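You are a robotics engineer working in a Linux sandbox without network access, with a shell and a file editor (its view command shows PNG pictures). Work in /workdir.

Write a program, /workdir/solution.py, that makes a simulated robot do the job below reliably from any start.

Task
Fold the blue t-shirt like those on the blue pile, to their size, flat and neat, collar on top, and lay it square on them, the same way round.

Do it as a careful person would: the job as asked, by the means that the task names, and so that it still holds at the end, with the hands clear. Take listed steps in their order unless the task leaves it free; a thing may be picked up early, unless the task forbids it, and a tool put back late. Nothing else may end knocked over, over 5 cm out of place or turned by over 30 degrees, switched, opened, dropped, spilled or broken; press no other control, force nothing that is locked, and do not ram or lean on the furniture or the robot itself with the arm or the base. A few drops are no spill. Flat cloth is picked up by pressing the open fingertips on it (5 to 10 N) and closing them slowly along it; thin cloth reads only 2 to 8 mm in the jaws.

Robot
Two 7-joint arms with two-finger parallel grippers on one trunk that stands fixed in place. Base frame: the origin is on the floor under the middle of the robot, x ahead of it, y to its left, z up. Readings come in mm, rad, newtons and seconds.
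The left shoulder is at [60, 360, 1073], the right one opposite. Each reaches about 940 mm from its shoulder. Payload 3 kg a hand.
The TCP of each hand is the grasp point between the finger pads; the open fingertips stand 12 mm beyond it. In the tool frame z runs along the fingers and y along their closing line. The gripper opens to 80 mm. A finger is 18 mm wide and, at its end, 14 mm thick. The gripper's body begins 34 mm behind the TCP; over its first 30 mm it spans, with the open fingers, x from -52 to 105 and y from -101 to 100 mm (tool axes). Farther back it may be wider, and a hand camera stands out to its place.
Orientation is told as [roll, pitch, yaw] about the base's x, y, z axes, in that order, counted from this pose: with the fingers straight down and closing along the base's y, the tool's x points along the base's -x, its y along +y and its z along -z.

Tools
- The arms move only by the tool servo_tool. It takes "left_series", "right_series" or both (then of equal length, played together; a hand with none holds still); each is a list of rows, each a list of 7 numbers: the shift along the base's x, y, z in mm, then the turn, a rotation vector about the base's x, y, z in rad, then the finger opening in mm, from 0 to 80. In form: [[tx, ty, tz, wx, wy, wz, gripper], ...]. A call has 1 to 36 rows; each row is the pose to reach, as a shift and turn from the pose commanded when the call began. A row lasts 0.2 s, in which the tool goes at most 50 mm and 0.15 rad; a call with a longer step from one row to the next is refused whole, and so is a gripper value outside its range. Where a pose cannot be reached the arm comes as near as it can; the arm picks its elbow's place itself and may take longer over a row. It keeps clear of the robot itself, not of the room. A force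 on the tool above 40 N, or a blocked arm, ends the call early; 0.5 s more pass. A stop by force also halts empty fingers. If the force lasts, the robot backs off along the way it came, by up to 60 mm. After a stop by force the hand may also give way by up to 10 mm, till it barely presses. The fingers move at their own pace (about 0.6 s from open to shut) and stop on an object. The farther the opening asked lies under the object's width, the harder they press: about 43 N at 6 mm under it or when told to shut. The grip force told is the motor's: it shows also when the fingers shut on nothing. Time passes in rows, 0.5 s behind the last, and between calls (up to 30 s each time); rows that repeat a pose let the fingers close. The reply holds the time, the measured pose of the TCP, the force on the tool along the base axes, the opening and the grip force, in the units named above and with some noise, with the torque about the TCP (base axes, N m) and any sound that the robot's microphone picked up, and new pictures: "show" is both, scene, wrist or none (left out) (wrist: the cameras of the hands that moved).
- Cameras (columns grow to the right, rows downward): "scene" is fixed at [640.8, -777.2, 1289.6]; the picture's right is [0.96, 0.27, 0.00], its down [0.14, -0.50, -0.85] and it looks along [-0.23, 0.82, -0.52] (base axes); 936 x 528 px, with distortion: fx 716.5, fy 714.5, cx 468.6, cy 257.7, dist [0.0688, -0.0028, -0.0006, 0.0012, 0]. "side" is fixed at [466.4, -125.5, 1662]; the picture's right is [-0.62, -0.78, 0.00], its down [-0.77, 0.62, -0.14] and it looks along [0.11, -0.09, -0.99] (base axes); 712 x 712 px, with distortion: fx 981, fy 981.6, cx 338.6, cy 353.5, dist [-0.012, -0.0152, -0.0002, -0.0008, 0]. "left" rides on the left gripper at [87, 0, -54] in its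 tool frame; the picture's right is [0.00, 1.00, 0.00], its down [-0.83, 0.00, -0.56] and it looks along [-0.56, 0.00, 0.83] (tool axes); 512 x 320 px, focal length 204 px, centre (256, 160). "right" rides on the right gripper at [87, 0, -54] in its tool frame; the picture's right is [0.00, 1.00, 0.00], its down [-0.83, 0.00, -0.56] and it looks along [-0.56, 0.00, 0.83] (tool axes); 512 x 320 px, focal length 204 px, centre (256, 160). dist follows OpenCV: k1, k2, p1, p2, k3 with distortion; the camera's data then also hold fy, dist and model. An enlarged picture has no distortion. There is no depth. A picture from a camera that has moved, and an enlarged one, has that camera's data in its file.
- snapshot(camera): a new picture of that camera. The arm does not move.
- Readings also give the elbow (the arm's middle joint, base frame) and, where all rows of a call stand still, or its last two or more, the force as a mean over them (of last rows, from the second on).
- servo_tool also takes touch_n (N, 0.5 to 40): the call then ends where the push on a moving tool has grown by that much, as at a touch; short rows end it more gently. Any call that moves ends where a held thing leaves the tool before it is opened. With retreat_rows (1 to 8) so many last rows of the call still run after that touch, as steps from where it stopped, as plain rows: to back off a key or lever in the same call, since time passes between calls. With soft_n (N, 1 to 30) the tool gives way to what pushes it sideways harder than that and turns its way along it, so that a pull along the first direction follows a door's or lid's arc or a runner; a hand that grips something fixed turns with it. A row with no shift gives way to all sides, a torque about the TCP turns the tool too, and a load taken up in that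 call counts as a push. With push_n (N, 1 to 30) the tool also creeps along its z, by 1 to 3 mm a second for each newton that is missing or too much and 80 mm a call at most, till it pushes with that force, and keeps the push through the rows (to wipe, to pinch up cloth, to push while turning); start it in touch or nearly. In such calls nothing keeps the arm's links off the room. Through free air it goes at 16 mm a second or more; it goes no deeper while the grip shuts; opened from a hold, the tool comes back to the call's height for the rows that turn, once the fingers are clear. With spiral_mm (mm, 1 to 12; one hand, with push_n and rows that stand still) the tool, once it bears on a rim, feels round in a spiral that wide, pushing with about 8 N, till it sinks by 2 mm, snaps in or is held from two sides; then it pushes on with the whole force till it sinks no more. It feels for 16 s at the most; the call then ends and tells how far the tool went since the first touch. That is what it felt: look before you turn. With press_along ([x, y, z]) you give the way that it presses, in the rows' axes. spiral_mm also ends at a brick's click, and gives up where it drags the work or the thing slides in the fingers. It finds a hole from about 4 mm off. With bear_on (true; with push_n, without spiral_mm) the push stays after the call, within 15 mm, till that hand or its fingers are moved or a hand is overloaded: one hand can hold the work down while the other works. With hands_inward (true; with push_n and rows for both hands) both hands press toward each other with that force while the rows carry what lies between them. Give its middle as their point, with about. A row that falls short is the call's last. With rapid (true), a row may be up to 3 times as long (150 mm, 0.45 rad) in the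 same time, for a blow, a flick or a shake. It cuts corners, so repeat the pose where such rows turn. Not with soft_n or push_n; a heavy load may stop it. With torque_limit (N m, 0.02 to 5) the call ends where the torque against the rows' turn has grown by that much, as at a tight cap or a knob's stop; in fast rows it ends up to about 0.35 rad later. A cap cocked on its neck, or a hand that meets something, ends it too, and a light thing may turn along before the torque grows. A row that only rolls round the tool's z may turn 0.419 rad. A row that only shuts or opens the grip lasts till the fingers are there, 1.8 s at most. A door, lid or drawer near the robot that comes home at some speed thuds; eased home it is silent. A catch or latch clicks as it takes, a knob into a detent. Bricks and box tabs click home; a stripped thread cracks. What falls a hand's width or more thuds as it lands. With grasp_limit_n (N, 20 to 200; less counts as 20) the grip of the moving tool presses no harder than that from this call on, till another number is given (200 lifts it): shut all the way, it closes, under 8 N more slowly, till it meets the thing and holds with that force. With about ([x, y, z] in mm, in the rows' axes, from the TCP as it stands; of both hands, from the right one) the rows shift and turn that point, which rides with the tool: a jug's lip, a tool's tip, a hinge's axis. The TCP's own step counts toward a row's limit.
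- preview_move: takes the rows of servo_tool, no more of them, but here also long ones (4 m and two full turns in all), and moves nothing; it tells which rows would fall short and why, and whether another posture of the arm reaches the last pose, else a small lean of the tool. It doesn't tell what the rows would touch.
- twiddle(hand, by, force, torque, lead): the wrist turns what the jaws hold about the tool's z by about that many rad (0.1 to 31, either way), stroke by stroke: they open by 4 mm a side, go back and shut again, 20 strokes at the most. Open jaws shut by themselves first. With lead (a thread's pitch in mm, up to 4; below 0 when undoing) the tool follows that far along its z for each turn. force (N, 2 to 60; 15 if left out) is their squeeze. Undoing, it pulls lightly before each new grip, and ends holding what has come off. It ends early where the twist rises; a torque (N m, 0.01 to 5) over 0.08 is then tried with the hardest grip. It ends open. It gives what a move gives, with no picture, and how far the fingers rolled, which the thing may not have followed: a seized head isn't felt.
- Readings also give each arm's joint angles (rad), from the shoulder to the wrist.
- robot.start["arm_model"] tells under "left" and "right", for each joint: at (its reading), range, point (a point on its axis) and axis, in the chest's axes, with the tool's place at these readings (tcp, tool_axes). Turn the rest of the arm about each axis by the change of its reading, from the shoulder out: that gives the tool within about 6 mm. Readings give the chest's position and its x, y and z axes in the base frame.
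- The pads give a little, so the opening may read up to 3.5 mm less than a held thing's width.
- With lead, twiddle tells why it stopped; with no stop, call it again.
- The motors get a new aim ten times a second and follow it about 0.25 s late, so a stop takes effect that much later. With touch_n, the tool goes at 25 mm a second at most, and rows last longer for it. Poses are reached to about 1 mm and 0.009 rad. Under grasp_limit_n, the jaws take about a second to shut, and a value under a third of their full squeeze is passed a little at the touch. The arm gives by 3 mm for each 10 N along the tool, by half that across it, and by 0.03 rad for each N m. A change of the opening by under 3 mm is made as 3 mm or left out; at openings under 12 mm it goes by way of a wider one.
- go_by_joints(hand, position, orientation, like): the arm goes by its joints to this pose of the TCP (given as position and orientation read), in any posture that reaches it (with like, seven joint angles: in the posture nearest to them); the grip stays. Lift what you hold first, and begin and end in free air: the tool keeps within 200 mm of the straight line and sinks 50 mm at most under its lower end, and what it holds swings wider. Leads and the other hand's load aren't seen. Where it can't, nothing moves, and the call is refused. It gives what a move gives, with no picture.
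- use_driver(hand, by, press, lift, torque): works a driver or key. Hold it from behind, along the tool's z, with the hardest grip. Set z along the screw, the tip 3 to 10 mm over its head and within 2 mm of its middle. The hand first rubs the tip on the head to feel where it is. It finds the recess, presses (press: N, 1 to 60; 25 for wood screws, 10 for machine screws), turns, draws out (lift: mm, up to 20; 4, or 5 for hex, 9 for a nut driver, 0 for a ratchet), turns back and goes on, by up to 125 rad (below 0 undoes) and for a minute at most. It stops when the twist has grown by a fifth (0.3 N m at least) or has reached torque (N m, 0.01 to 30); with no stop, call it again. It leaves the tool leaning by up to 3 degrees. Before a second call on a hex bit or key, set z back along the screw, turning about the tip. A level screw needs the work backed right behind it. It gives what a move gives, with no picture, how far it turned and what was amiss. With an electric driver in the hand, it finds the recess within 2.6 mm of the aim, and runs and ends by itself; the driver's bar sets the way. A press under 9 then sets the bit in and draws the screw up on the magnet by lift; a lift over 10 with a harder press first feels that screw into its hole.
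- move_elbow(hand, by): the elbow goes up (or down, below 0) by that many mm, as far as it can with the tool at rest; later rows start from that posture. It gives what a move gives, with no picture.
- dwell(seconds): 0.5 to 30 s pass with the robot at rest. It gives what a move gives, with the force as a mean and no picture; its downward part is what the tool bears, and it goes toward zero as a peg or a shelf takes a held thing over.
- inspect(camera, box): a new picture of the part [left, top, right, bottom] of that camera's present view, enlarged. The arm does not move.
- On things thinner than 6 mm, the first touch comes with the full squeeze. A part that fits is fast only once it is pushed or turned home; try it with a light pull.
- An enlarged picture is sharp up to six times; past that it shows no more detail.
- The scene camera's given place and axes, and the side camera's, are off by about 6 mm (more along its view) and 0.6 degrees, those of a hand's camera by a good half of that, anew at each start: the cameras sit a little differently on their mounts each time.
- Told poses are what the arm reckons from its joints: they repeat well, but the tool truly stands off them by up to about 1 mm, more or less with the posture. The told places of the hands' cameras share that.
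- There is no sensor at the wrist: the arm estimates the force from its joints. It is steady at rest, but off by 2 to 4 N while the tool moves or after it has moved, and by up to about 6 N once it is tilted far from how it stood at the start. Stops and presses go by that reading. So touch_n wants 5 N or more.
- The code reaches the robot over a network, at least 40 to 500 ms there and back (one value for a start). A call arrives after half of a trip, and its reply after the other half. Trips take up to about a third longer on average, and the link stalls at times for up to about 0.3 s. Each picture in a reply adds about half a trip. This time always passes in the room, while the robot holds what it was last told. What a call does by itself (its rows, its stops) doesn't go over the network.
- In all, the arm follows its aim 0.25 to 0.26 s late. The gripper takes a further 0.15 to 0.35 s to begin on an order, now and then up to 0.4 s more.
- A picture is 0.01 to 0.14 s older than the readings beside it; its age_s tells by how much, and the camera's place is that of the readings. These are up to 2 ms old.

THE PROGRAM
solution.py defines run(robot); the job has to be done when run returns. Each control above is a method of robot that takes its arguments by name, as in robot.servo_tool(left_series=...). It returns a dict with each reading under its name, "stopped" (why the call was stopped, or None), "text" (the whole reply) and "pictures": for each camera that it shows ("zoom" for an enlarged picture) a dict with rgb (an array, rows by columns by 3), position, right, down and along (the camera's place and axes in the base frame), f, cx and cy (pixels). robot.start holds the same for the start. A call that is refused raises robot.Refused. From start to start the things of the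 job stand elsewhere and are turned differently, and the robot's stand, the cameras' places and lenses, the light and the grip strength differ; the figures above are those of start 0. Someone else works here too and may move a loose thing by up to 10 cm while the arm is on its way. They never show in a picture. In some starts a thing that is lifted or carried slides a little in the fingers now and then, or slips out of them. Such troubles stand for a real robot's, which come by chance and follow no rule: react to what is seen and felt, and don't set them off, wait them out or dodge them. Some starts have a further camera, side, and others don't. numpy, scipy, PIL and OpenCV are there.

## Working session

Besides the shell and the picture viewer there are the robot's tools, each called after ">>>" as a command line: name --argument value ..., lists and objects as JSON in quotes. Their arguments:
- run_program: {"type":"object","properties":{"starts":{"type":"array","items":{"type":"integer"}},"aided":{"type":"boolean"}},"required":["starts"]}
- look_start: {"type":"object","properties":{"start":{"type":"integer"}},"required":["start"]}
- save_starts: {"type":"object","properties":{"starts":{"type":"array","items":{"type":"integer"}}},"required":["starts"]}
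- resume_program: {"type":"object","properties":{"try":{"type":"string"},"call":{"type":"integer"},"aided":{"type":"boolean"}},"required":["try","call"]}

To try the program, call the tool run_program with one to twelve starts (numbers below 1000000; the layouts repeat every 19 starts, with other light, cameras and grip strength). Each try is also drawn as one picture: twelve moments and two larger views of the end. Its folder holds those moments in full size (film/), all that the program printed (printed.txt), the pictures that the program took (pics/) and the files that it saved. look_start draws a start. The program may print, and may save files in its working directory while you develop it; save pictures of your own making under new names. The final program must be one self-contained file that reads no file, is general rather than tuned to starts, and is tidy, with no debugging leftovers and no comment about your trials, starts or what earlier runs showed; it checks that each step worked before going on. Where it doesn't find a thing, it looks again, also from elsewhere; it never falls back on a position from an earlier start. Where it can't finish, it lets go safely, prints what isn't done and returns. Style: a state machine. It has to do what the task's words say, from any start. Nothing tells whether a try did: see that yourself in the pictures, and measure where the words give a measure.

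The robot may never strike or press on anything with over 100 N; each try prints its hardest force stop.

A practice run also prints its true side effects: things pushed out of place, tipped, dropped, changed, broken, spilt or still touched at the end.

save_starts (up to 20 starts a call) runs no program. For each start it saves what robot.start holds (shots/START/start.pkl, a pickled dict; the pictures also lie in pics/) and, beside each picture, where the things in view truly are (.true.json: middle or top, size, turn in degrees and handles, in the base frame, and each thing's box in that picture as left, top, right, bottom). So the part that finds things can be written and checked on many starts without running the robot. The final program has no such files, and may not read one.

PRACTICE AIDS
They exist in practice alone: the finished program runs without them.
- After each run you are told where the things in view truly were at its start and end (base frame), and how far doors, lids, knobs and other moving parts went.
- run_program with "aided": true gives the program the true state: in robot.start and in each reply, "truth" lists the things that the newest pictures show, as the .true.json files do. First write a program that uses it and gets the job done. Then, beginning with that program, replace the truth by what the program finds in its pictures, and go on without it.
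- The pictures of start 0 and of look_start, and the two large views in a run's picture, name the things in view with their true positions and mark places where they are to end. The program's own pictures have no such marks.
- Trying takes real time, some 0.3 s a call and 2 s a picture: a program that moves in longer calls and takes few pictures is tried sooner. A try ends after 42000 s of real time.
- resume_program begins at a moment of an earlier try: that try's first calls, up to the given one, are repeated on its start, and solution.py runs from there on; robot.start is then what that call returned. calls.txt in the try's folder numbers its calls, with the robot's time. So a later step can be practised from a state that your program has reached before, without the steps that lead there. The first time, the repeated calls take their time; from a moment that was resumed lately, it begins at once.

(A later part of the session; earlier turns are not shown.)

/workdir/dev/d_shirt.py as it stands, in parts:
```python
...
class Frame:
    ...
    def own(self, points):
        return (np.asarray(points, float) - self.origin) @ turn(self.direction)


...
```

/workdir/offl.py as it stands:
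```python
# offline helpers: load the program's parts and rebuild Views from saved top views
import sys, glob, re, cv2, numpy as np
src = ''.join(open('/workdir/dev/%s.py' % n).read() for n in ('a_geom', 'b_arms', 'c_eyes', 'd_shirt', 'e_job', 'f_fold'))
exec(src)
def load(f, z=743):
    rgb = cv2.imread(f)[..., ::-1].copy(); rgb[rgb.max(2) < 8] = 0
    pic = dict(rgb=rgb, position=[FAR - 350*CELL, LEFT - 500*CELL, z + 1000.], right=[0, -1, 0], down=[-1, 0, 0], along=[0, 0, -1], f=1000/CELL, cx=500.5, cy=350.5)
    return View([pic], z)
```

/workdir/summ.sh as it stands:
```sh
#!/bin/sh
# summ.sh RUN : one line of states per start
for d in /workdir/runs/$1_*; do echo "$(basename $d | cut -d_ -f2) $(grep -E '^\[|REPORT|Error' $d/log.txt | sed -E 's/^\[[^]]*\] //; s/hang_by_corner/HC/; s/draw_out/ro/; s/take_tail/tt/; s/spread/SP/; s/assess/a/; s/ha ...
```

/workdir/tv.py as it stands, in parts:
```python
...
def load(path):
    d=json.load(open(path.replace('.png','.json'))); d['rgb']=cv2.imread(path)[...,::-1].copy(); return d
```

```bash
cd /workdir; sed -i 's/s\/fold_sides\/FS\/;/s\/fold_sides\/FS\/; s\/free_sleeves\/SL\/;/' summ.sh; ./summ.sh 027 4
```

```text
start76   a HC ro tt ro tt SP a HEM LA a SL FS FS FS FS FH PUT check take_back PUT ANEW a HC ro tt ro tt ro tt SP a SP a SP a SP a SP a HEM a HEM SIDE a HC ro tt ro tt SP  [9886/1053 #319]
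start78   a HC ro tt ro tt SP a SP a HEM SIDE a HEM LA a SL FS FS FS FH ANEW a SP a SP a HEM LA a SL FS FS FS FH PUT check take_back PUT ANEW a HC ro recover a HC ro tt ro tt SP a SP a HEM  [9830/1053 #348]
start79   a HC ro recover a HC ro tt ro tt SP a SP a HEM LA a SL FS FS FS FH PUT check REPORT Done: the shirt lies folded on the pile.  [3988/481 #164]
   !! #28 stopped in row 4 (right hand): the held thing left the tool; the commanded pose is now the measured one
start82   a HC ro tt ro tt SP a SP a HEM LA a SL FS FS FS FH FH PUT ANEW a HC ro tt ro tt SP a SP a SP a SP a HEM LA a SL FS FS FS FH ANEW a SP a SP a SP a HEM SIDE a HEM LA a SL FS FS FS FH  [9930/1152 #375]
start83   a HC ro tt ro tt SP a SP recover a HC ro tt ro tt SP a SP a SP a SP a HC ro tt ro tt SP a SP a HEM LA a SP a SP a SP a HEM SIDE a HEM LA a SL FS FS  [9936/1052 #306]
   !! #64 stopped in row 3 (right hand): the held thing left the tool; the commanded pose is now the measured one
start86   a HC ro tt ro tt SP a SP a HC ro tt ro tt SP a SP a SP a HC ro tt ro tt SP a HC ro tt ro tt SP a SP a SP a HEM SIDE a HEM LA a SP a SP a SP  [9927/984 #286]
   !! #291 stopped in row 8 (left hand): the force on the tool passed its limit at 40 N (the readings are from after the stop); the commanded pose is now the measured one
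start88   a HC ro tt ro tt SP a HEM LA a SL FS FS FS FS FS ANEW a SP recover a SP a SP a HEM LA a SL FS FS FS FH PUT check take_back PUT ANEW a HC ro tt ro tt SP a SP a SP a HEM LA a SL FS FS  [9893/1072 #383]
   !! #134 left hand out of reach, approached as far as the arm can: row 17 (row 17: the arm would meet the other arm; short by 14.0 mm and 0.017 rad)
   !! #136 left hand out of reach, approached as far as the arm can: row 19 (row 19: the arm would meet the other arm; short by 12.0 mm and 0.017 rad)
start90   a HC ro tt ro tt SP a SP a SP a HEM LA a SL FS FS FS FH ANEW a SP recover a HC ro tt ro tt SP a SP a HEM LA a SL FS FS FS FH PUT check take_back recover a  a  a  a  a  a  a  a  a  a  a  a  a  a  a HC ro tt ro tt SP a  [9965/1456 #667]
   !! #140 stopped in row 3 (right hand): the held thing left the tool; the commanded pose is now the measured one
   !! #280 stopped in row 33 (right hand): the force on the tool passed its limit at 124 N (the readings are from after the stop); the commanded pose is now the measured 
   !! #283 stopped in row 1 (right hand): the force on the tool passed its limit at 40 N (the readings are from after the stop); the commanded pose is now the measured on
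start91   a HC ro tt ro tt SP a SP a HC ro tt ro tt SP a SP a HC ro tt ro tt SP a SP a HEM SIDE a HEM a HEM LA a HEM LA a HEM LA a SP a SP a SP a SP a HC ro tt ro tt SP a SP a SP  [9844/1015 #335]
   !! #73 stopped in row 9 (right hand): the force on the tool passed its limit at 45 N (the readings are from after the stop); the commanded pose is now the measured one
   !! #181 left hand out of reach, approached as far as the arm can: row 14 (row 14: the arm would meet the other arm; short by 21.0 mm and 0.07 rad)
   !! #182 left hand out of reach, approached as far as the arm can: row 1 (row 1: the arm would meet the other arm; short by 20.0 mm and 0.087 rad)
   !! #183 left hand out of reach, approached as far as the arm can: row 2 (row 2: the arm would meet the other arm; short by 23.0 mm and 0.07 rad)
start92   a HC ro tt ro tt ro tt SP a SP a SP a SP a SP a HC ro tt SP a HEM LA a SL FS FS FS FH ANEW a SP a SP a SP recover a HC ro recover a HC ro tt ro tt SP recover a HC ro  [9777/964 #279]
   !! #226 stopped in row 3 (right hand): the held thing left the tool; the commanded pose is now the measured one
   !! #239 stopped in row 5 (right hand): the held thing left the tool; the commanded pose is now the measured one
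   !! #271 stopped in row 4 (left hand): the held thing left the tool; the commanded pose is now the measured one
start93   a HC ro tt ro tt SP a SP a HEM LA a SL FS FS FS FH PUT ANEW a HC ro tt ro tt SP a SP a HEM SIDE a SP a SP a HEM SIDE a SP a SP a HEM SIDE a HEM LA a SL FS FS FS FS FS ANEW a SP a  [9981/1108 #357]
   !! #216 stopped in row 5 (left hand): the held thing left the tool; the commanded pose is now the measured one
start94   a HC ro tt ro tt SP a SP a HEM LA a SL FS FS FS FS FH ANEW a SP a SP a SP a SP a SP a SP a HEM LA a SL FS FS FS FS FH ANEW a SP a SP a SP a SP a SP a SP a HC ro tt SP a SP  [9753/1052 #377]
   !! #318 stopped in row 8 (left hand): the held thing left the tool; the commanded pose is now the measured one
```

```bash
cd /workdir; for s in 76 78 79 82 88 90 92 93 94; do echo "== $s"; grep -E "oblong|CHECK|PRESS|^   truth|  P |flat True" runs/027_start$s/log.txt | sed -E "s/np.float64//; s/truth \[\[.*\]\] \{'centre'/truth/; s/\.0//g" | cut -c1-190; done; cat fold.py
```

```text
== 76
   flat True fit 0.82 ([440, -221], (01))
   oblong L 446 W 180 out 3 fill 0.95 [445, -236] 03 90/-92 88/-92 87/-88 91/-88 91/-89 88/-89 85/-88 gear False
   oblong L 226 W 191 out 3 fill 0.94 [561, -237] 07 97/-97 98/-96 96/-94 95/-93 93/-92 92/-92 82/-94 gear [88, 15]
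   P shift 2
   P retreat 37
   truth: [732, 49, 794], 'corners': [[630, 134, 793], [632, -49, 794], [839, -38, 801], [830, 162, 794]], 'top_z': 817, 'lies_open': 0.29}
   CHECK along [-1, 7] across [28, 0] gear [3, 14] pilegear [-144, 18]
   oblong L 228 W 221 out 11 fill 0.84 [554, -237] 0.12 96/-101 97/-103 102/-107 108/-110 113/-113 120/-117 119/-108 gear [84, 18]
   truth: [542, -312, 750], 'corners': [[416, -147, 728], [510, -508, 758], [748, -407, 742], [645, -105, 752]], 'top_z': 791, 'lies_open': 0.6}
== 78
   flat True fit 0.85 ([392, -67], (03))
   oblong L 431 W 201 out 3 fill 0.88 [408, -70] 04 90/-102 93/-88 96/-85 102/-92 102/-102 103/-103 88/-49 gear False
   flat True fit 0.84 ([388, -71], (04))
   oblong L 430 W 176 out 12 fill 0.93 [395, -73] 03 93/-99 89/-93 85/-85 88/-78 85/-82 84/-88 74/-86 gear False
   oblong L 226 W 177 out 6 fill 0.94 [646, -52] -06 90/-90 89/-88 88/-87 83/-87 84/-85 91/-88 95/-89 gear [94, 12]
   P shift 2
   P retreat 37
   truth: [692, 258, 793], 'corners': [[567, 201, 784], [763, 129, 769], [821, 334, 776], [623, 376, 795]], 'top_z': 813, 'lies_open': 0.3}
   CHECK along [-6, 6] across [25, 8] gear [12, 16] pilegear [-145, 17]
   oblong L 227 W 226 out 12 fill 0.89 [646, -57] -01 96/-90 97/-97 103/-104 111/-110 117/-117 122/-124 123/-124 gear [89, 27]
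   truth: [524, -51, 747], 'corners': [[393, -215, 743], [654, -183, 770], [736, 53, 751], [393, 112, 741]], 'top_z': 783, 'lies_open': 0.69}
== 79
   flat True fit 0.82 ([375, -291], (-01))
   oblong L 437 W 191 out 3 fill 0.94 [380, -297] -01 87/-96 91/-95 94/-90 96/-92 96/-92 94/-97 85/-95 gear False
   oblong L 238 W 201 out 2 fill 0.91 [504, -303] -06 102/-100 102/-101 100/-102 101/-101 98/-99 99/-79 100/-74 gear [99, 35]
   P shift 2
   P retreat 37
   truth: [485, 62, 794], 'corners': [[383, -36, 790], [591, -23, 799], [594, 165, 781], [389, 160, 790]], 'top_z': 815, 'lies_open': 0.31}
   CHECK along [-3, 10] across [19, 16] gear [-2, 3] pilegear [-149, 18]
   PRESS 22 11
   truth: [485, 62, 794], 'corners': [[383, -36, 790], [591, -23, 798], [594, 165, 780], [388, 159, 789]], 'top_z': 815, 'lies_open': 0.31}
   PRESS 70 11
   truth: [485, 62, 793], 'corners': [[383, -36, 790], [591, -22, 798], [594, 165, 781], [388, 159, 789]], 'top_z': 816, 'lies_open': 0.31}
   truth: [485, 62, 793], 'corners': [[383, -36, 790], [591, -22, 798], [594, 165, 781], [388, 159, 789]], 'top_z': 816, 'lies_open': 0.31}
== 82
   flat True fit 0.79 ([398, -142], (0.24))
   oblong L 432 W 175 out 8 fill 0.87 [394, -133] 0.21 83/-83 84/-89 66/-78 85/-85 88/-89 94/-88 94/-16 gear False
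   oblong L 433 W 178 out 5 fill 0.86 [386, -131] 0.19 81/-85 88/-93 70/-79 89/-86 89/-91 93/-89 94/-17 gear False
   oblong L 227 W 187 out 16 fill 0.86 [668, -77] 0.15 97/-86 93/-85 85/-105 97/-109 98/-98 94/-82 81/-12 gear [100, 74]
   flat True fit 0.83 ([376, -90], (0.12))
   oblong L 443 W 202 out 32 fill 0.88 [364, -90] 08 85/-123 90/-125 67/-77 97/-86 102/-94 102/-101 103/-3 gear False
   flat True fit 0.86 ([387, -132], (0.11))
   oblong L 438 W 177 out 4 fill 0.90 [405, -155] 0.15 86/-90 89/-79 88/-81 89/-84 90/-89 89/-92 82/13 gear False
   truth: [715, -107, 756], 'corners': [[608, -30, 756], [644, -223, 759], [825, -185, 756], [817, -12, 755]], 'top_z': 781, 'lies_open': 0.28}
== 88
   flat True fit 0.82 ([489, -155], (0.11))
   flat True fit 0.81 ([490, -142], (07))
   oblong L 434 W 191 out 7 fill 0.94 [495, -143] 06 96/-102 98/-96 95/-94 93/-94 90/-91 89/-89 79/-87 gear False
   oblong L 238 W 197 out 6 fill 0.94 [621, -134] 03 99/-95 98/-98 99/-98 96/-99 98/-101 104/-98 105/-88 gear [95, 22]
   P shift 2
   P retreat 37
   truth: [733, 157, 798], 'corners': [[603, 196, 794], [687, 33, 790], [864, 120, 789], [762, 304, 782]], 'top_z': 828, 'lies_open': 0.29}
   CHECK along [-7, -5] across [24, 15] gear [-8, 2] pilegear [-147, 18]
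   oblong L 220 W 225 out 9 fill 0.86 [622, -130] 02 98/-99 102/-102 106/-107 111/-111 117/-114 121/-118 113/-120 gear [76, 20]
   flat True fit 0.80 ([478, -123], (-01))
   truth: [685, -131, 749], 'corners': [[498, -57, 743], [485, -210, 742], [921, -208, 745], [891, -39, 755]], 'top_z': 791, 'lies_open': 0.53}
== 90
   flat True fit 0.82 ([376, 10], (-0.12))
   oblong L 435 W 197 out 54 fill 0.90 [368, 44] -0.24 78/-109 85/-143 61/-82 85/-87 98/-92 104/-98 106/-99 gear False
   flat True fit 0.83 ([372, -37], (0.11))
   oblong L 447 W 186 out 4 fill 0.96 [381, -47] 0.12 93/-96 94/-96 93/-92 93/-90 93/-91 91/-92 87/-91 gear False
   oblong L 229 W 192 out 2 fill 0.94 [641, -16] 0.12 96/-97 97/-96 98/-97 97/-97 95/-96 90/-93 88/-92 gear [95, 19]
   P shift 2
   P retreat 37
   truth: [379, 335, 796], 'corners': [[276, 251, 786], [476, 233, 804], [482, 428, 804], [288, 432, 800]], 'top_z': 819, 'lies_open': 0.27}
   CHECK along [-9, 1] across [27, 1] gear [-20, 7] pilegear [-148, 17]
   truth: [429, -21, 746], 'corners': [[317, 205, 752], [347, -270, 751], [631, -170, 749], [619, 140, 742]], 'top_z': 766, 'lies_open': 0.71}
== 92
   flat True fit 0.81 ([379, -312], (02))
   oblong L 450 W 208 out 54 fill 0.92 [366, -344] 0.14 94/-83 157/-93 130/-100 93/-106 99/-106 103/-104 105/-102 gear False
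   truth: [505, -472, 760], 'corners': [[375, -558, 742], [469, -670, 749], [593, -317, 745], [519, -278, 744]], 'top_z': 801, 'lies_open': 0.3}
== 93
   flat True fit 0.83 ([434, -177], (03))
   oblong L 435 W 192 out 6 fill 0.94 [443, -182] 04 101/-94 99/-98 93/-98 93/-96 95/-92 95/-88 90/-84 gear False
   oblong L 226 W 202 out 6 fill 0.93 [575, -161] -08 103/-101 99/-101 97/-101 97/-101 97/-101 100/-101 101/-91 gear [91, 8]
   flat True fit 0.81 ([461, -141], (-01))
   truth: [548, -187, 746], 'corners': [[437, 6, 748], [469, -417, 757], [728, -300, 747], [644, 13, 750]], 'top_z': 773, 'lies_open': 0.59}
== 94
   flat True fit 0.83 ([355, -47], (-01))
   oblong L 455 W 185 out 53 fill 0.95 [350, -59] 05 103/-91 138/-92 92/-86 92/-91 89/-98 83/-95 20/-84 gear False
   flat True fit 0.82 ([363, -47], (-02))
   oblong L 452 W 211 out 36 fill 0.90 [349, -89] 0.15 86/-78 127/-90 130/-92 98/-107 103/-106 106/-108 91/-104 gear False
   truth: [451, 3, 746], 'corners': [[327, 188, 757], [243, -118, 697], [714, -46, 744], [591, 142, 744]], 'top_z': 772, 'lies_open': 0.68}
# fold.py RUN starts... : per start the flat shirt, each fold view, the packet and the end, in one row
exec(open('/workdir/offl.py').read())
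rows=[]; N=int(__import__('os').environ.get('N',6)); W=int(__import__('os').environ.get('W',310))
for s in sys.argv[2:]:
    d='runs/%s_start%s'%(sys.argv[1],s); L=open(d+'/log.txt').read()
    m=list(re.finditer(r'look (\d+) area[^\n]*\n   flat True fit \S+ \(\[(\S+), (\S+)\]',L))
    if not m: continue
    m=m[-1] if 'LAST' in __import__('os').environ else m[0]; k0=int(m[1]); c=np.array([float(m[2])+205,float(m[3])])
    pile=eval(re.findall(r'pile \((\[.*?\])',L)[1]); looks={int(a) for a in re.findall(r'look (\d+) area',L)}
    ims=[]
    for f in sorted(glob.glob(d+'/top_*')):
        k=int(f.split('top_')[1][:2])
        if k<k0 or (k not in looks and 'put_on' not in f): continue
        cc,r=(c,250) if k in looks else (pile,170)
        im=cv2.imread(f); i,j=cell(cc); R=int(r/CELL); im=cv2.copyMakeBorder(im,R,R,R,R,0)[i:i+2*R,j:j+2*R]
        im=cv2.resize(cv2.convertScaleAbs(im,alpha=min(2,105/max(1,np.median(im)))),(W,W),interpolation=cv2.INTER_AREA)
        cv2.putText(im,'%s/%02d'%(s,k),(3,14),0,.5,(0,255,255),1); ims.append(im)
    ims=ims[:N]; rows.append(np.hstack(ims+[np.zeros((W,W,3),'u1')]*(N-len(ims))))
cv2.imwrite('v/a.jpg',np.vstack(rows),[1,90])
```

```bash
cd /workdir; python3 - <<'E'
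s=open('fold.py').read()
s=s.replace("for s in sys.argv[2:]:\n","for s in sys.argv[2:]:\n    s,_,ix=s.partition(':')\n").replace("else m[0];","else m[int(ix or 0)];")
open('fold.py','w').write(s)
E
N=7 W=275 python3 fold.py 027 76 78:1 79 88:1 90:1
```

```text
(no output)
```

View /workdir/v/a.jpg

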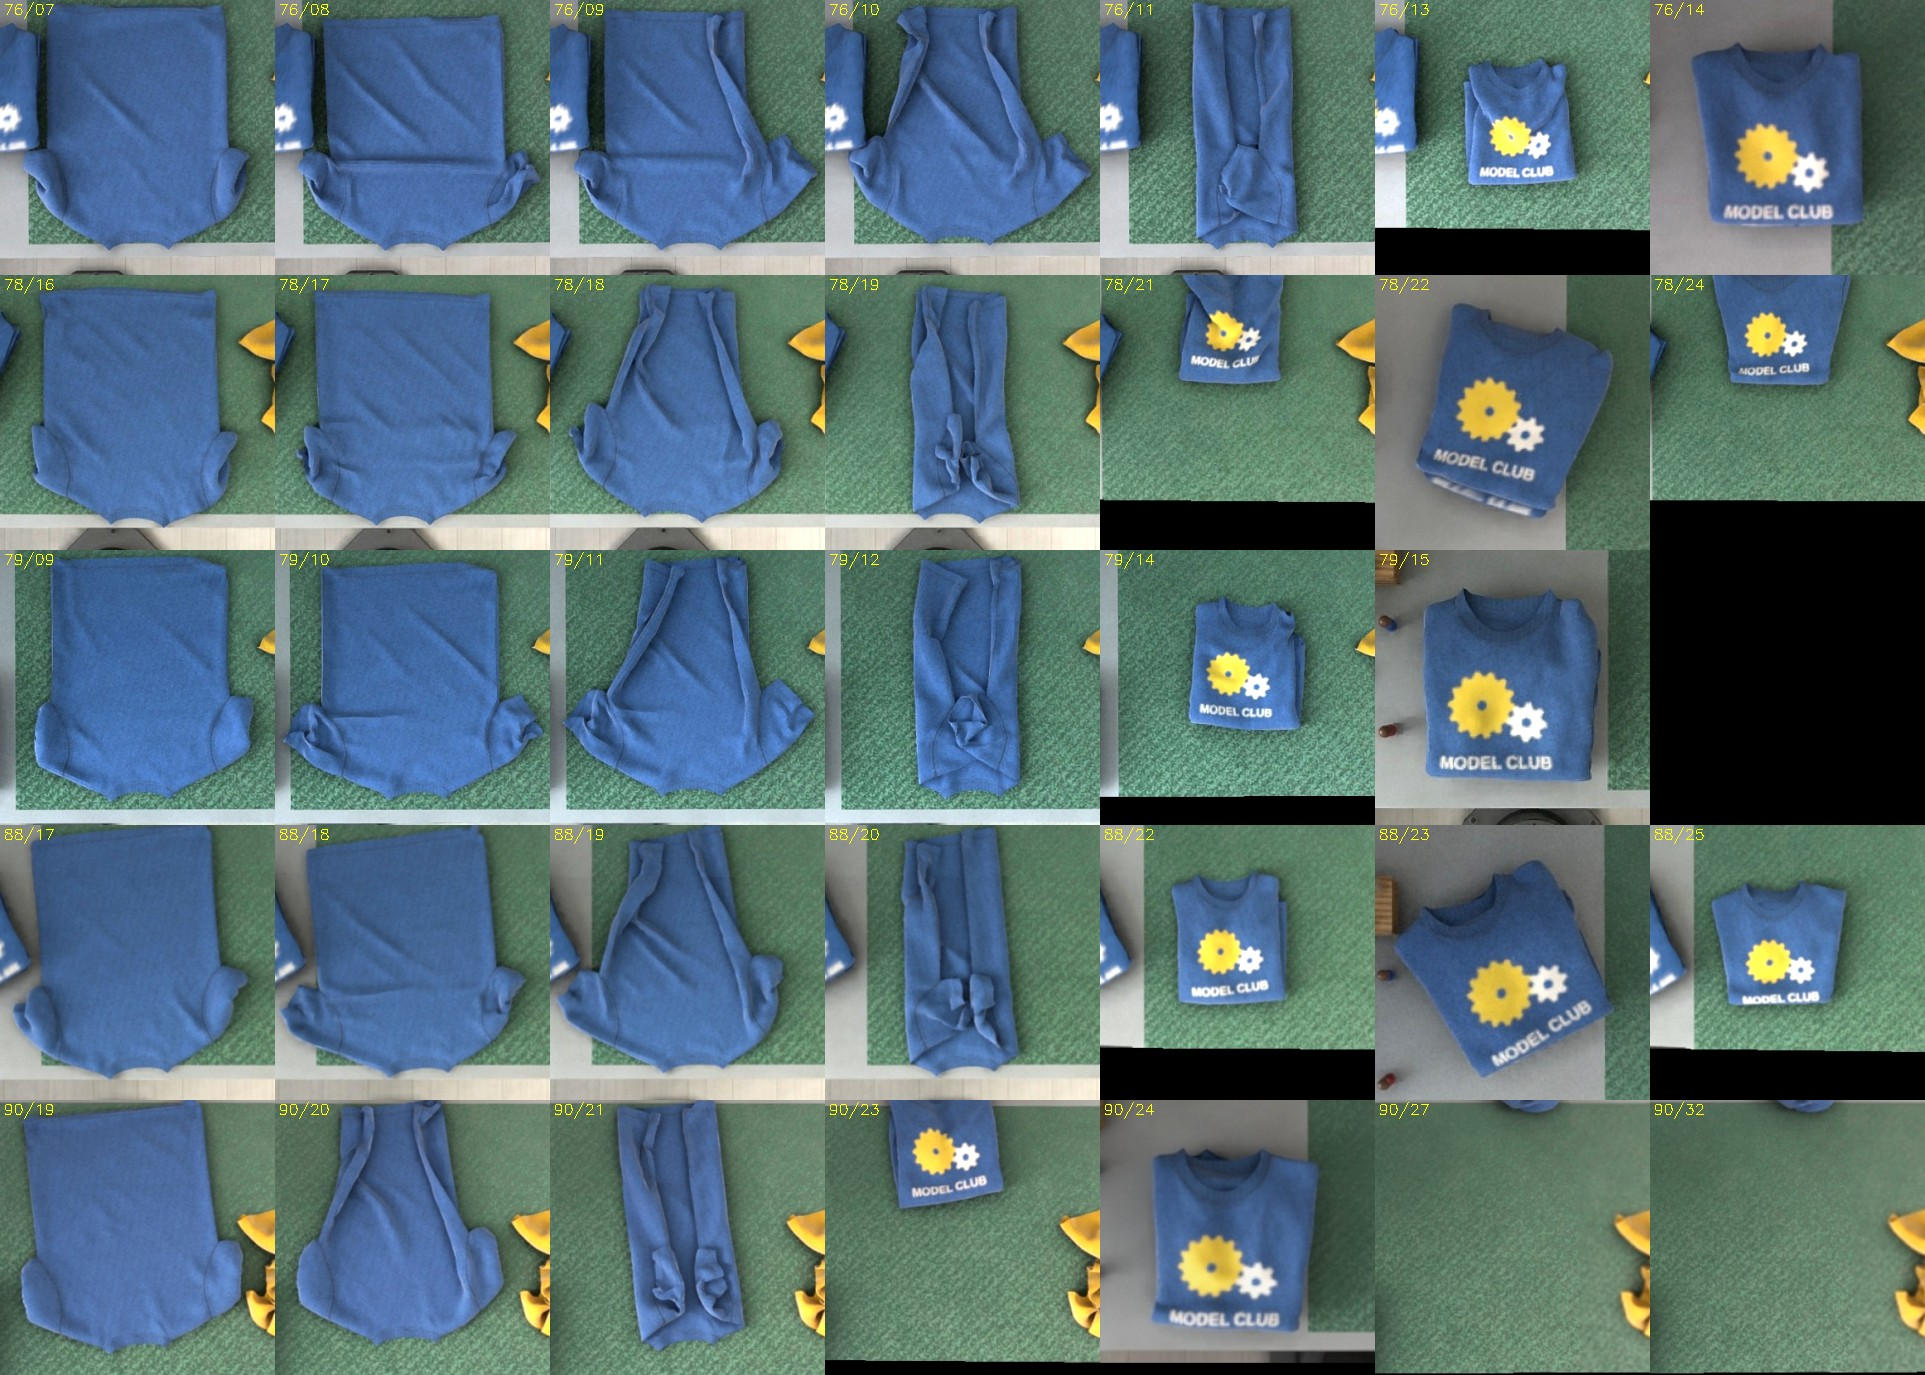

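```bash
cd /workdir; N=4 W=238 python3 fold.py 027 78:0 82:0 82:1 82:2 90:0; cp v/a.jpg v/b.jpg;  N=4 W=238 python3 fold.py 027 92 94:0 94:1 88:0 93:1; python3 -c "
import cv2,numpy as np
cv2.imwrite('v/a.jpg',np.hstack([cv2.imread('v/b.jpg'),cv2.imread('v/a.jpg')]),[1,90])"; for s in 88 93 94; do echo == $s; awk '/free_sleeves/{p=1} /begin_anew|fold_in_half/{p=0} p' runs/027_start$s/log.txt | grep -E "pinch|let go|fold_sides" | cut -c1-110 | head -22; done
```

```text
== 88
   pinch {'r': ([633, -341, 756], 2.6, [3.2, -0.0, -0.0], -0.2)}
   let go {'r': ([632, -347, 756], 2.6)}
[1849/223 #83] fold_sides
   pinch {'r': ([889, -319, 757], 2.0, [3.2, 0.4, 0.0], -0.1)}
   let go {'r': ([863, -101, 765], 2.0)}
[1972/245 #93] fold_sides
   pinch {'r': ([858, 6, 757], 2.6, [3.6, 0.5, 0.3], 0.0)}
   let go {'r': ([859, -42, 767], 2.6)}
[2131/270 #103] fold_sides
   pinch {'r': ([648, -346, 754], 2.4, [3.2, -0.0, -0.0], -0.2)}
   let go {'r': ([595, -129, 764], 2.4)}
[2328/297 #113] fold_sides
   pinch {'r': ([859, 4, 757], 3.6, [3.2, 0.6, 0.1], -0.1)}
   let go {'r': ([855, -41, 767], 3.6)}
[2550/325 #123] fold_sides
   pinch {'r': ([856, 7, 757], 5.6, [3.6, 0.5, 0.3], 0.1)}
   let go {'r': ([857, -45, 767], 3.1)}
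   pinch {'l': ([594, 65, 756], 2.9, [-3.1, -0.0, -0.0], 0.3), 'r': ([623, -300, 754], 6.6, [3.2, -0.0, -0.0],
   let go {'l': ([593, 71, 756], 2.9), 'r': ([623, -305, 756], 6.6)}
[4437/542 #195] fold_sides
   pinch {'r': ([843, 35, 758], 2.6, [3.6, 0.5, 0.3], 0.4)}
   let go {'r': ([845, -75, 768], 2.6)}
== 93
   pinch {'l': ([546, 10, 756], 4.0, [-3.1, -0.0, -0.0], 0.1), 'r': ([559, -348, 756], 6.5, [3.2, 0.2, 0.0], -
   let go {'r': ([559, -352, 757], 6.5), 'l': ([545, 13, 757], 4.0)}
[2266/290 #98] fold_sides
   pinch {'r': ([810, -17, 756], 2.9, [3.2, 0.2, 0.0], 0.3)}
   let go {'r': ([812, -121, 765], 2.9)}
   pinch {'r': ([817, -314, 754], 2.2, [3.2, -0.0, -0.0], 0.3)}
   let go {'r': ([814, -204, 765], 1.8)}
[2477/330 #114] fold_sides
   pinch {'l': ([571, 25, 755], 6.1, [-3.1, -0.0, -0.0], 0.1)}
   let go {'l': ([548, -182, 765], 5.8)}
   pinch {'r': ([578, -336, 756], 3.6, [3.2, 0.2, 0.0], 0.0)}
   let go {'r': ([544, -200, 765], 3.6)}
[2987/392 #130] fold_sides
   pinch {'l': ([584, 38, 758], 3.6, [-3.2, -0.0, 0.0], -0.0)}
   let go {'l': ([582, 42, 757], 3.6)}
[9456/1034 #323] fold_sides
[9460/1038 #327] fold_sides
   pinch {'r': ([806, -260, 757], 5.4, [2.7, -0.0, 0.0], 0.0)}
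   let go {'r': ([807, -221, 765], 3.2)}
[9676/1066 #337] fold_sides
[9679/1068 #341] fold_sides
[9682/1071 #345] fold_sides
== 94
   pinch {'r': ([468, -226, 758], 3.8, [3.1, 0.2, -0.0], -0.2)}
   let go {'r': ([467, -230, 757], 3.5)}
[2157/256 #94] fold_sides
   pinch {'r': ([732, -228, 755], 1.9, [3.1, -0.0, 0.0], -0.2)}
   let go {'r': ([733, -59, 765], 1.9)}
[2297/281 #104] fold_sides
   pinch {'l': ([730, 81, 755], 3.8, [-3.1, -0.0, 0.0], 0.1)}
   let go {'l': ([729, 7, 765], 3.8)}
[2426/307 #116] fold_sides
   pinch {'l': ([480, -248, 757], 3.2, [-3.1, 0.2, -0.0], 0.2)}
   let go {'l': ([451, -36, 765], 3.2)}
[2586/334 #126] fold_sides
   pinch {'r': ([476, -230, 758], 3.2, [3.1, 0.2, -0.0], -0.3)}
   let go {'r': ([476, -235, 757], 3.2)}
[5834/652 #236] fold_sides
   pinch {'r': ([740, -241, 755], 1.9, [3.1, -0.0, 0.0], -0.1)}
   let go {'r': ([742, -54, 765], 1.9)}
[6002/675 #246] fold_sides
   pinch {'l': ([740, 61, 755], 1.9, [-3.2, -0.0, 0.0], -0.1)}
   let go {'l': ([739, 20, 765], 1.9)}
[6135/698 #256] fold_sides
   pinch {'l': ([488, -224, 758], 3.0, [-3.2, 0.2, -0.0], 0.1)}
```

View /workdir/v/a.jpg

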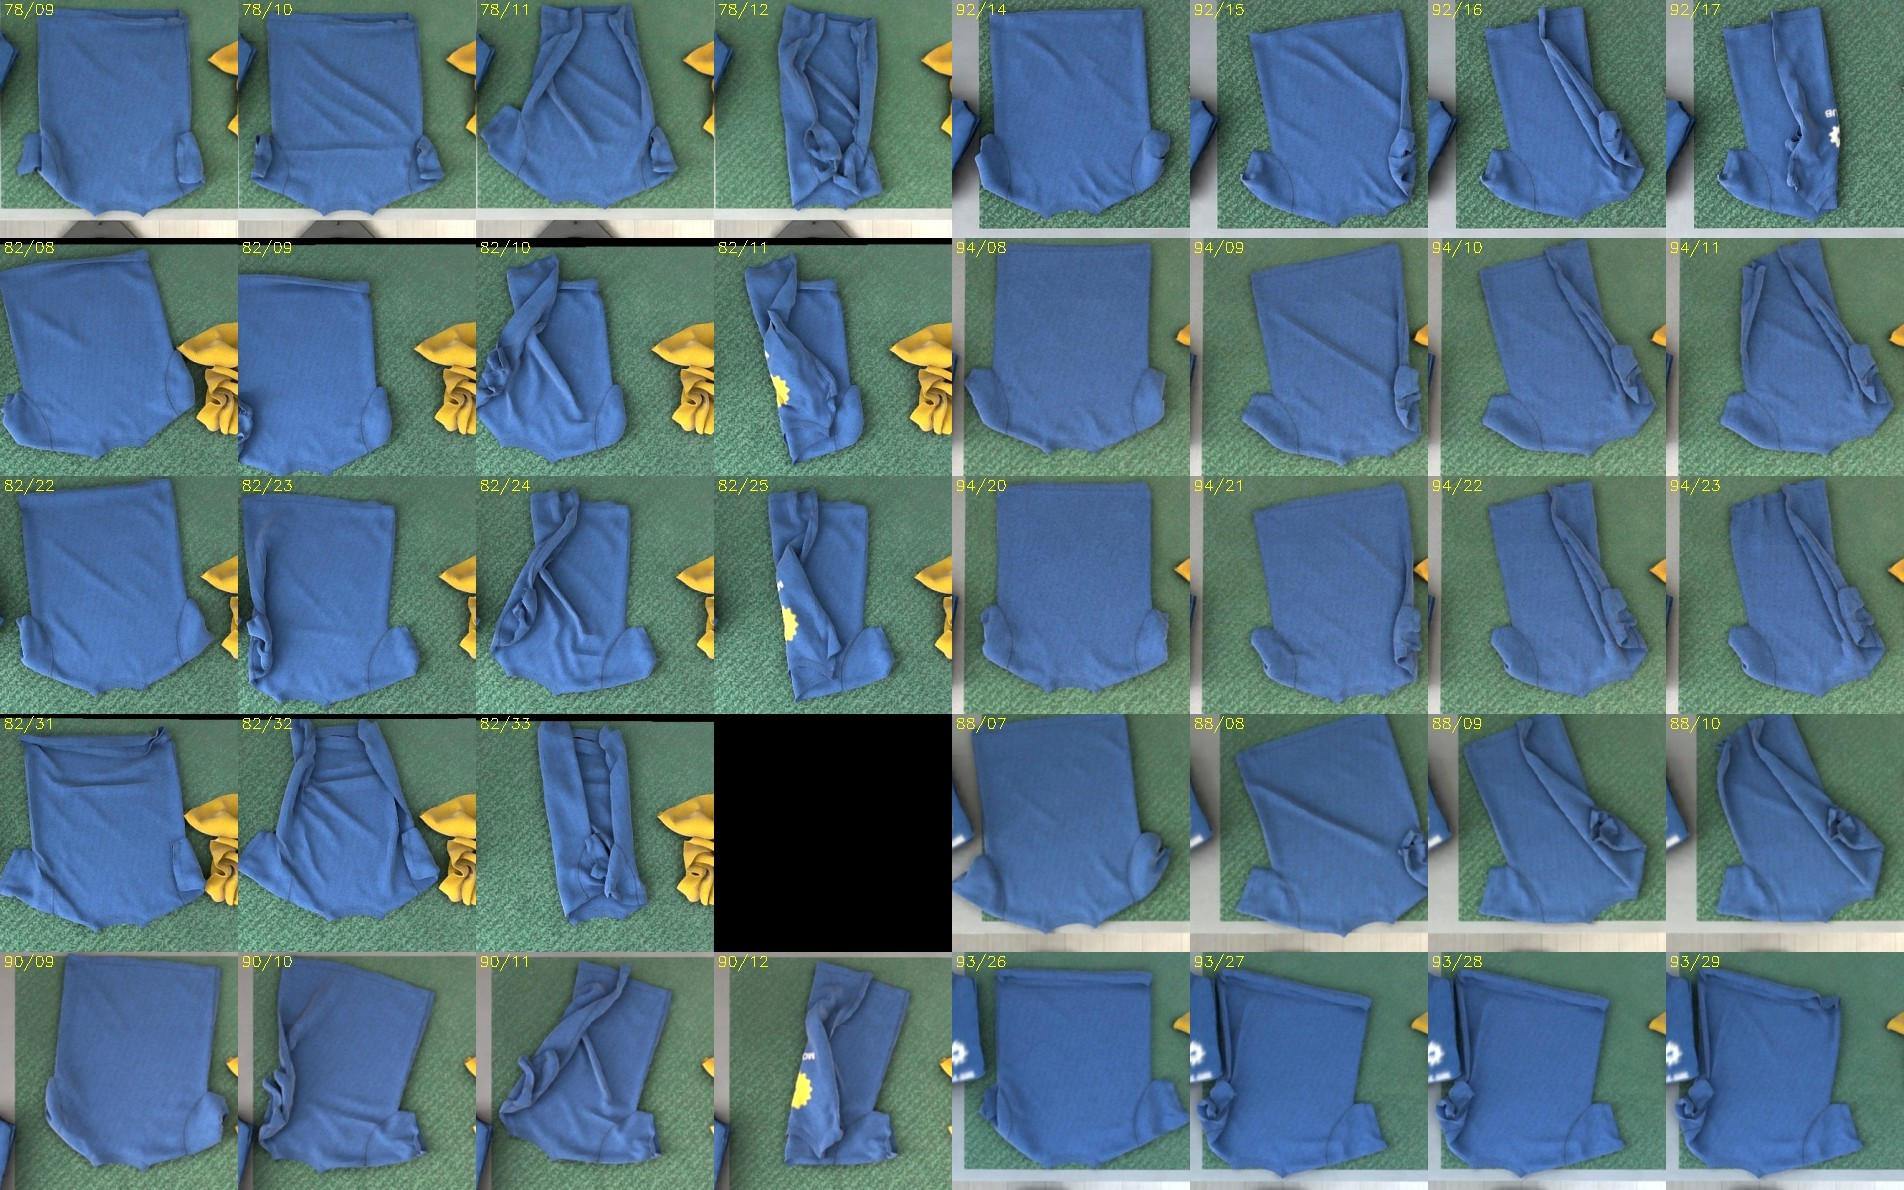

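```bash
cd /workdir
grep -B4 -A2 "passed its limit" runs/027_start{90,86,91}/log.txt | sed -E 's/^runs\/027_//; s/log.txt//; s/np.float64//g' | cut -c1-640
cat > ev.py <<'E'
# ev.py RUN : true packet corners in the true pile's frame at each check, and the error of my pile measure
import json,glob,sys,re,numpy as np
def pile(n):
    ps=[]
    for f in glob.glob('shots/%d/pics/*.true.json'%(n%19)): ps+=[t for t in json.load(open(f))['things'] if t['name']=='folded blue t-shirt']
    t=max(ps,key=lambda t:t['centre'][2]); d=np.radians(t['yaw']+90); R=np.array([[np.cos(d),-np.sin(d)],[np.sin(d),np.cos(d)]])
    return (lambda p:np.rint((np.array(p)[...,:2]-t['centre'][:2])@R).astype(int).tolist()),t['yaw']
if __name__=='__main__':
  for d in sorted(glob.glob('runs/%s_*'%sys.argv[1])):
    n=int(d.split('start')[1]); own,yaw=pile(n); L=open(d+'/log.txt').read()
    m=re.findall(r"pile \((\[.*?\]), '(.*?)', (\[.*?\])",L)[-1]; print(n,'pile err',own(eval(m[0])),'%.1f'%(float(m[1])-yaw),m[2])
    for a,b,c in re.findall(r"truth (\[\[.*?\]\]) (\{.*\})\n +CHECK(.*)",L):
        a,b=eval(a),eval(b); print('    corners',own(b['corners']),'neck',own(a[4]),'hem',own(a[:2]),'top',int(b['top_z']-782),c.split('pilegear')[0])
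E
python3 ev.py 027; python3 ev.py 026
```

```text
start90/-   truth [[460, 359, 794], [456, 289, 795], [413, 255, 791], [387, 404, 792], [483, 345, 783]] {'centre': [379.0, 335.0, 796.0], 'corners': [[276.0, 251.0, 786.0], [476.0, 233.0, 804.0], [482.0, 428.0, 804.0], [288.0, 432.0, 800.0]], 'top_z': 819.0, 'lies_open': 0.27}
start90/-   CHECK along [-9, 1] across [27, 1] gear [-20, 7] pilegear [-148, 17]
start90/-[7865/827 #274] take_back
start90/-   pinch {'l': ([301, 412, 809], 3.8, [-1.7, -0.4, -0.3], 0.1), 'r': ([280, 263, 801], 6.7, [1.4, 0.0, 0.2], 0.3)}
start90/:   !! #280 stopped in row 33 (right hand): the force on the tool passed its limit at 124 N (the readings are from after the stop); the commanded pose is now the measured one
start90/-       {'left_position': [867.9, 88.3, 1002.3], 'left_orientation': [0.59, -0.192, -1.518], 'left_contact_force': [-0.2, 2.0, -3.7], 'left_torque': [-0.1, 0.03, 0.1], 'left_grip_width': 3.4, 'left_joint angles': [0.234, 0.81, 0.127, 1.26, -0.291, 0.473, -0.949], 'left_elbow': [335.0, 283.9, 1232.0], 'right_position': [884.4, -67.2, 1003.1], 'right_orientation': [-0.642, -0.212, 1.74], 'right_contact_force': [-2.0, 0.4, -3.3], 'right_torque': [0.19, -0.1, -0.03], 'right_grip_width': 5.0, 'right_joint angles': [0.147, 0.911, 0.288, 1.14, -0.244, 0.454, -1.239], 'right_elbow': [352.0, -293.1, 1204.2]} {'show': 'none'}
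start90/-[8260/858 #280] recover
start90/-   let go {'l': ([868, 88, 1002], 3.4)}
start90/-   spot [278, 64] 0.00
start90/:   !! #283 stopped in row 1 (right hand): the force on the tool passed its limit at 40 N (the readings are from after the stop); the commanded pose is now the measured one
start90/-       {'left_position': [439.6, 599.0, 1172.3], 'left_orientation': [0.01, -0.005, -1.887], 'left_contact_force': [0.7, 1.9, 1.3], 'left_torque': [-0.11, 0.15, 0.02], 'left_grip_width': 79.5, 'left_joint angles': [-0.414, -0.358, -0.133, 2.185, -0.037, 1.309, -2.414], 'left_elbow': [24.0, 356.0, 1398.1], 'right_position': [886.8, -66.1, 1003.7], 'right_orientation': [-0.597, -0.213, 1.744], 'right_contact_force': [1.8, 0.1, 1.8], 'right_torque': [0.03, 0.24, 0.04], 'right_grip_width': 5.0, 'right_joint angles': [0.12, 0.948, 0.349, 1.065, -0.279, 0.548, -1.246], 'right_elbow': [355.8, -296.1, 1194.0]} {'show': 'none'}
start90/-[8367/866 #283] assess
--
start86/-[9900/976 #281] assess
start86/-   let go {'r': ([490, -402, 765], 3.5), 'l': ([490, 48, 765], 4.3)}
start86/-   look 24 area 92 gear [585, -107] ([[674, -229, 748], [463, -424, 744], [752, -294, 744], [482, 67, 758], [674, -46, 742]], 0.62, 769.0)
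start86/-[9927/984 #286] spread
start86/:   !! #291 stopped in row 8 (left hand): the force on the tool passed its limit at 40 N (the readings are from after the stop); the commanded pose is now the measured one
start86/-       {'left_position': [487.0, 48.4, 752.2], 'left_orientation': [0.0, 0.001, -0.918], 'left_contact_force': [-0.2, 1.5, 0.3], 'left_torque': [-0.24, 0.03, 0.05], 'left_grip_width': 7.8, 'left_joint angles': [0.487, 0.569, 0.117, 2.246, -0.194, 0.337, -0.148], 'left_elbow': [267.0, 239.0, 1294.9], 'right_position': [742.1, -286.9, 756.0], 'right_orientation': [0.005, 0.005, 2.218], 'right_contact_force': [-0.4, 1.3, 2.4], 'right_torque': [-0.09, 0.04, -0.21], 'right_grip_width': 7.0, 'right_joint angles': [0.501, 0.951, -0.456, 1.574, 0.545, 0.749, -2.414], 'right_elbow': [340.9, -248.2, 1196.0]} {'show': 'none', 'push_n'
start86/-   pinch {'l': ([487, 48, 752], 4.3, [-0.9, 0.0, -0.0], 0.1), 'r': ([742, -287, 756], 4.3, [2.2, -0.0, 0.0], -0.5)}
--
start91/-   let go {'l': ([322, 169, 765], 4.1), 'r': ([361, -229, 770], 3.1)}
start91/-   look 7 area 54 gear None ([[368, -237, 751], [472, -138, 741], [490, -60, 742], [451, 99, 745], [343, 148, 747]], 0.38, 776.0)
start91/-[1739/208 #69] hang_by_corner
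start91/-[1739/208 #69] draw_out
start91/:   !! #73 stopped in row 9 (right hand): the force on the tool passed its limit at 45 N (the readings are from after the stop); the commanded pose is now the measured one
start91/-       {'left_position': [441.0, 601.4, 1170.0], 'left_orientation': [0.004, 0.0, -1.887], 'left_contact_force': [0.4, -0.8, -1.2], 'left_torque': [-0.05, 0.03, -0.02], 'left_grip_width': 79.9, 'left_joint angles': [-0.014, -0.394, -0.471, 2.18, -0.178, 1.319, -2.297], 'left_elbow': [6.0, 397.3, 1393.0], 'right_position': [366.1, -223.0, 753.8], 'right_orientation': [-0.004, 0.203, 1.223], 'right_contact_force': [-0.1, -0.4, -1.3], 'right_torque': [0.15, 0.12, -0.1], 'right_grip_width': 3.4, 'right_joint angles': [0.67, 0.312, -0.232, 2.768, -0.34, 0.223, -0.443], 'right_elbow': [208.1, -267.0, 1349.2]} {'show': 'none', 'pu
start91/-   pinch {'r': ([366, -223, 754], 3.4, [1.2, -0.1, -0.2], -0.2)}
76 pile err [-15, 2] -1.4 [179, 220]
    corners [[-99, 98], [-103, -85], [104, -82], [102, 119]] neck [109, 10] hem [[91, 40], [73, -29]] top 35  along [-1, 7] across [28, 0] gear [3, 14] 
78 pile err [-16, 6] 1.2 [178, 219]
    corners [[-91, -93], [118, -90], [99, 122], [-101, 91]] neck [106, 32] hem [[77, 65], [53, -14]] top 31  along [-6, 6] across [25, 8] gear [12, 16] 
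79 pile err [3, 1] -0.9 [182, 222]
    corners [[-109, -94], [99, -81], [102, 107], [-103, 102]] neck [111, 8] hem [[42, 6], [57, -72]] top 33  along [-3, 10] across [19, 16] gear [-2, 3] 
82 pile err [-6, 0] -0.4 [181, 222]
83 pile err [0, -2] -1.0 [180, 217]
86 pile err [-4, -2] -0.4 [178, 218]
88 pile err [-8, 6] 2.8 [182, 222]
    corners [[-109, 97], [-102, -86], [95, -82], [81, 128]] neck [92, 22] hem [[58, 57], [58, -28]] top 46  along [-7, -5] across [24, 15] gear [-8, 2] 
90 pile err [-6, 0] 0.2 [181, 220]
    corners [[-98, -90], [102, -80], [81, 114], [-112, 91]] neck [93, 32] hem [[69, 43], [74, -27]] top 37  along [-9, 1] across [27, 1] gear [-20, 7] 
91 pile err [2, 1] 0.2 [181, 222]
92 pile err [0, -1] -0.7 [178, 217]
93 pile err [-4, 3] 0.0 [179, 219]
94 pile err [2, -1] -0.2 [178, 216]
66 pile err [0, -4] -0.1 [179, 217]
    corners [[-86, 89], [-98, -82], [100, -92], [101, 93]] neck [103, -3] hem [[84, -2], [68, -40]] top 39  along [5, 6] across [3, 17] gear [12, -1]
```

```bash
cd /workdir; for s in 83 86 91; do echo == $s; grep -A4 "lay_away" runs/027_start$s/log.txt | grep -E "look|flat" | sed 's/np.float64//' | cut -c1-170; done; sed -n '/#283\] assess/,$p' runs/027_start90/log.txt | cut -c1-150 | head -24; grep -h -E "go_by_joints" runs/027*/log.txt | head; grep -c move_elbow runs/027*/log.txt | cut -d: -f2 | tr '\n' ' '
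```

```text
== 83
   look 18 area 95 gear [622, -132] ([[690, -291, 743], [737, -319, 746], [831, -41, 751], [447, -261, 746], [596, -56, 743]], 0.64, 793.0)
   look 23 area 137 gear None ([[825, -48, 748], [817, -347, 756], [484, -376, 761], [530, 37, 742], [432, -194, 742]], 0.91, 771.0)
   flat True fit 0.85 ([419, -196], (-0.04))
== 86
   look 22 area 129 gear None ([[877, 6, 752], [851, -287, 755], [509, -278, 750], [542, 10, 767], [445, -128, 743]], 0.85, 769.0)
== 91
   look 18 area 119 gear None ([[810, 108, 742], [799, -127, 745], [516, -188, 741], [511, 132, 747], [412, -18, 747]], 0.78, 780.0)
   flat False fit 0.53 None
   look 19 area 121 gear None ([[790, 101, 742], [785, -133, 744], [499, -191, 741], [525, 113, 746], [391, -22, 748]], 0.8, 779.0)
   flat False fit 0.59 None
   look 20 area 123 gear None ([[785, 110, 742], [778, -129, 744], [467, -173, 742], [519, 121, 746], [376, 1, 745]], 0.81, 782.0)
   flat False fit 0.54 None
[8367/866 #283] assess
   let go {'r': ([887, -66, 1004], 5.0)}
   move_elbow right [ 0.7 -0.9  0.3  2.5 -0.2  1.1 -2.2]
   look 27 area 14 gear None ([[835, -85, 741], [927, -62, 744], [898, -82, 775], [850, 76, 744], [916, -36, 741]], 0.18, 843.0)
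[8405/881 #297] find_pile
   pile ([379, 327], '-97.5', [182, 224], '0.92') top 779 table 739 edge 242
   pile ([379, 327], '-97.8', [181, 220], '0.93') top 784 table 739 edge 242
[8420/903 #308] assess
   move_elbow right [ 1.  -0.9  0.1  2.5 -0.5  1.2 -2. ]
   look 32 area 14 gear None ([[835, -85, 741], [927, -62, 744], [898, -82, 775], [850, 76, 744], [916, -36, 741]], 0.18, 843.0)
[8432/915 #321] find_pile
   move_elbow right [-0.  -0.4 -0.5  2.2 -0.2  1.3 -2.3]
   pile ([379, 327], '-97.7', [182, 222], '0.93') top 779 table 739 edge 242
   pile ([378, 327], '-97.7', [181, 221], '0.93') top 783 table 739 edge 242
[8447/938 #333] assess
   move_elbow right [ 1.  -0.9  0.1  2.5 -0.4  1.2 -2. ]
   look 37 area 14 gear None ([[835, -85, 741], [927, -62, 744], [898, -82, 775], [850, 76, 744], [916, -36, 741]], 0.18, 843.0)
[8461/952 #346] find_pile
   move_elbow left [ 0.  -1.2  0.2  2.8  0.1  0.9 -3.1]
   move_elbow right [-0.1 -0.4 -0.4  2.2 -0.2  1.3 -2.3]
   pile ([378, 326], '-97.4', [183, 224], '0.92') top 779 table 739 edge 242
   pile ([379, 327], '-97.7', [181, 221], '0.92') top 784 table 739 edge 242
[8476/974 #359] assess
   move_elbow right [ 0.9 -0.9  0.1  2.5 -0.4  1.2 -2.1]
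   go_by_joints left [ 0.1 -0.4 -0.6  2.2 -0.2  1.3 -2.3]
   go_by_joints left [ 0.1 -0.4 -0.6  2.2 -0.2  1.3 -2.2]
   go_by_joints left [ 0.1 -0.4 -0.6  2.2 -0.2  1.3 -2.3]
   go_by_joints left [ 0.1 -0.4 -0.6  2.2 -0.2  1.3 -2.3]
   go_by_joints left [ 0.1 -0.4 -0.6  2.2 -0.2  1.3 -2.3]
   go_by_joints left [ 0.  -0.4 -0.5  2.2 -0.2  1.3 -2.3]
   go_by_joints left [ 0.1 -0.4 -0.6  2.2 -0.2  1.3 -2.3]
   go_by_joints left [ 0.1 -0.4 -0.6  2.2 -0.2  1.3 -2.3]
   go_by_joints left [ 0.1 -0.4 -0.6  2.2 -0.2  1.3 -2.2]
   go_by_joints left [ 0.1 -0.4 -0.6  2.2 -0.2  1.3 -2.3]
4 6 4 10 10 4 5 34 2 3 3 12 
```

```bash
cd /workdir; grep -c go_by_joints runs/027*/log.txt | cut -d: -f2 | tr '\n' ' '; R=runs/027_start; L=150 S=560 H=480 python3 tops.py 380 5 ${R}83/top_1[78]* ${R}86/top_2[012]* ${R}91/top_1[5789]* ${R}90/top_27*
```

```text
2 1 0 0 2 2 1 0 0 1 1 0 
```

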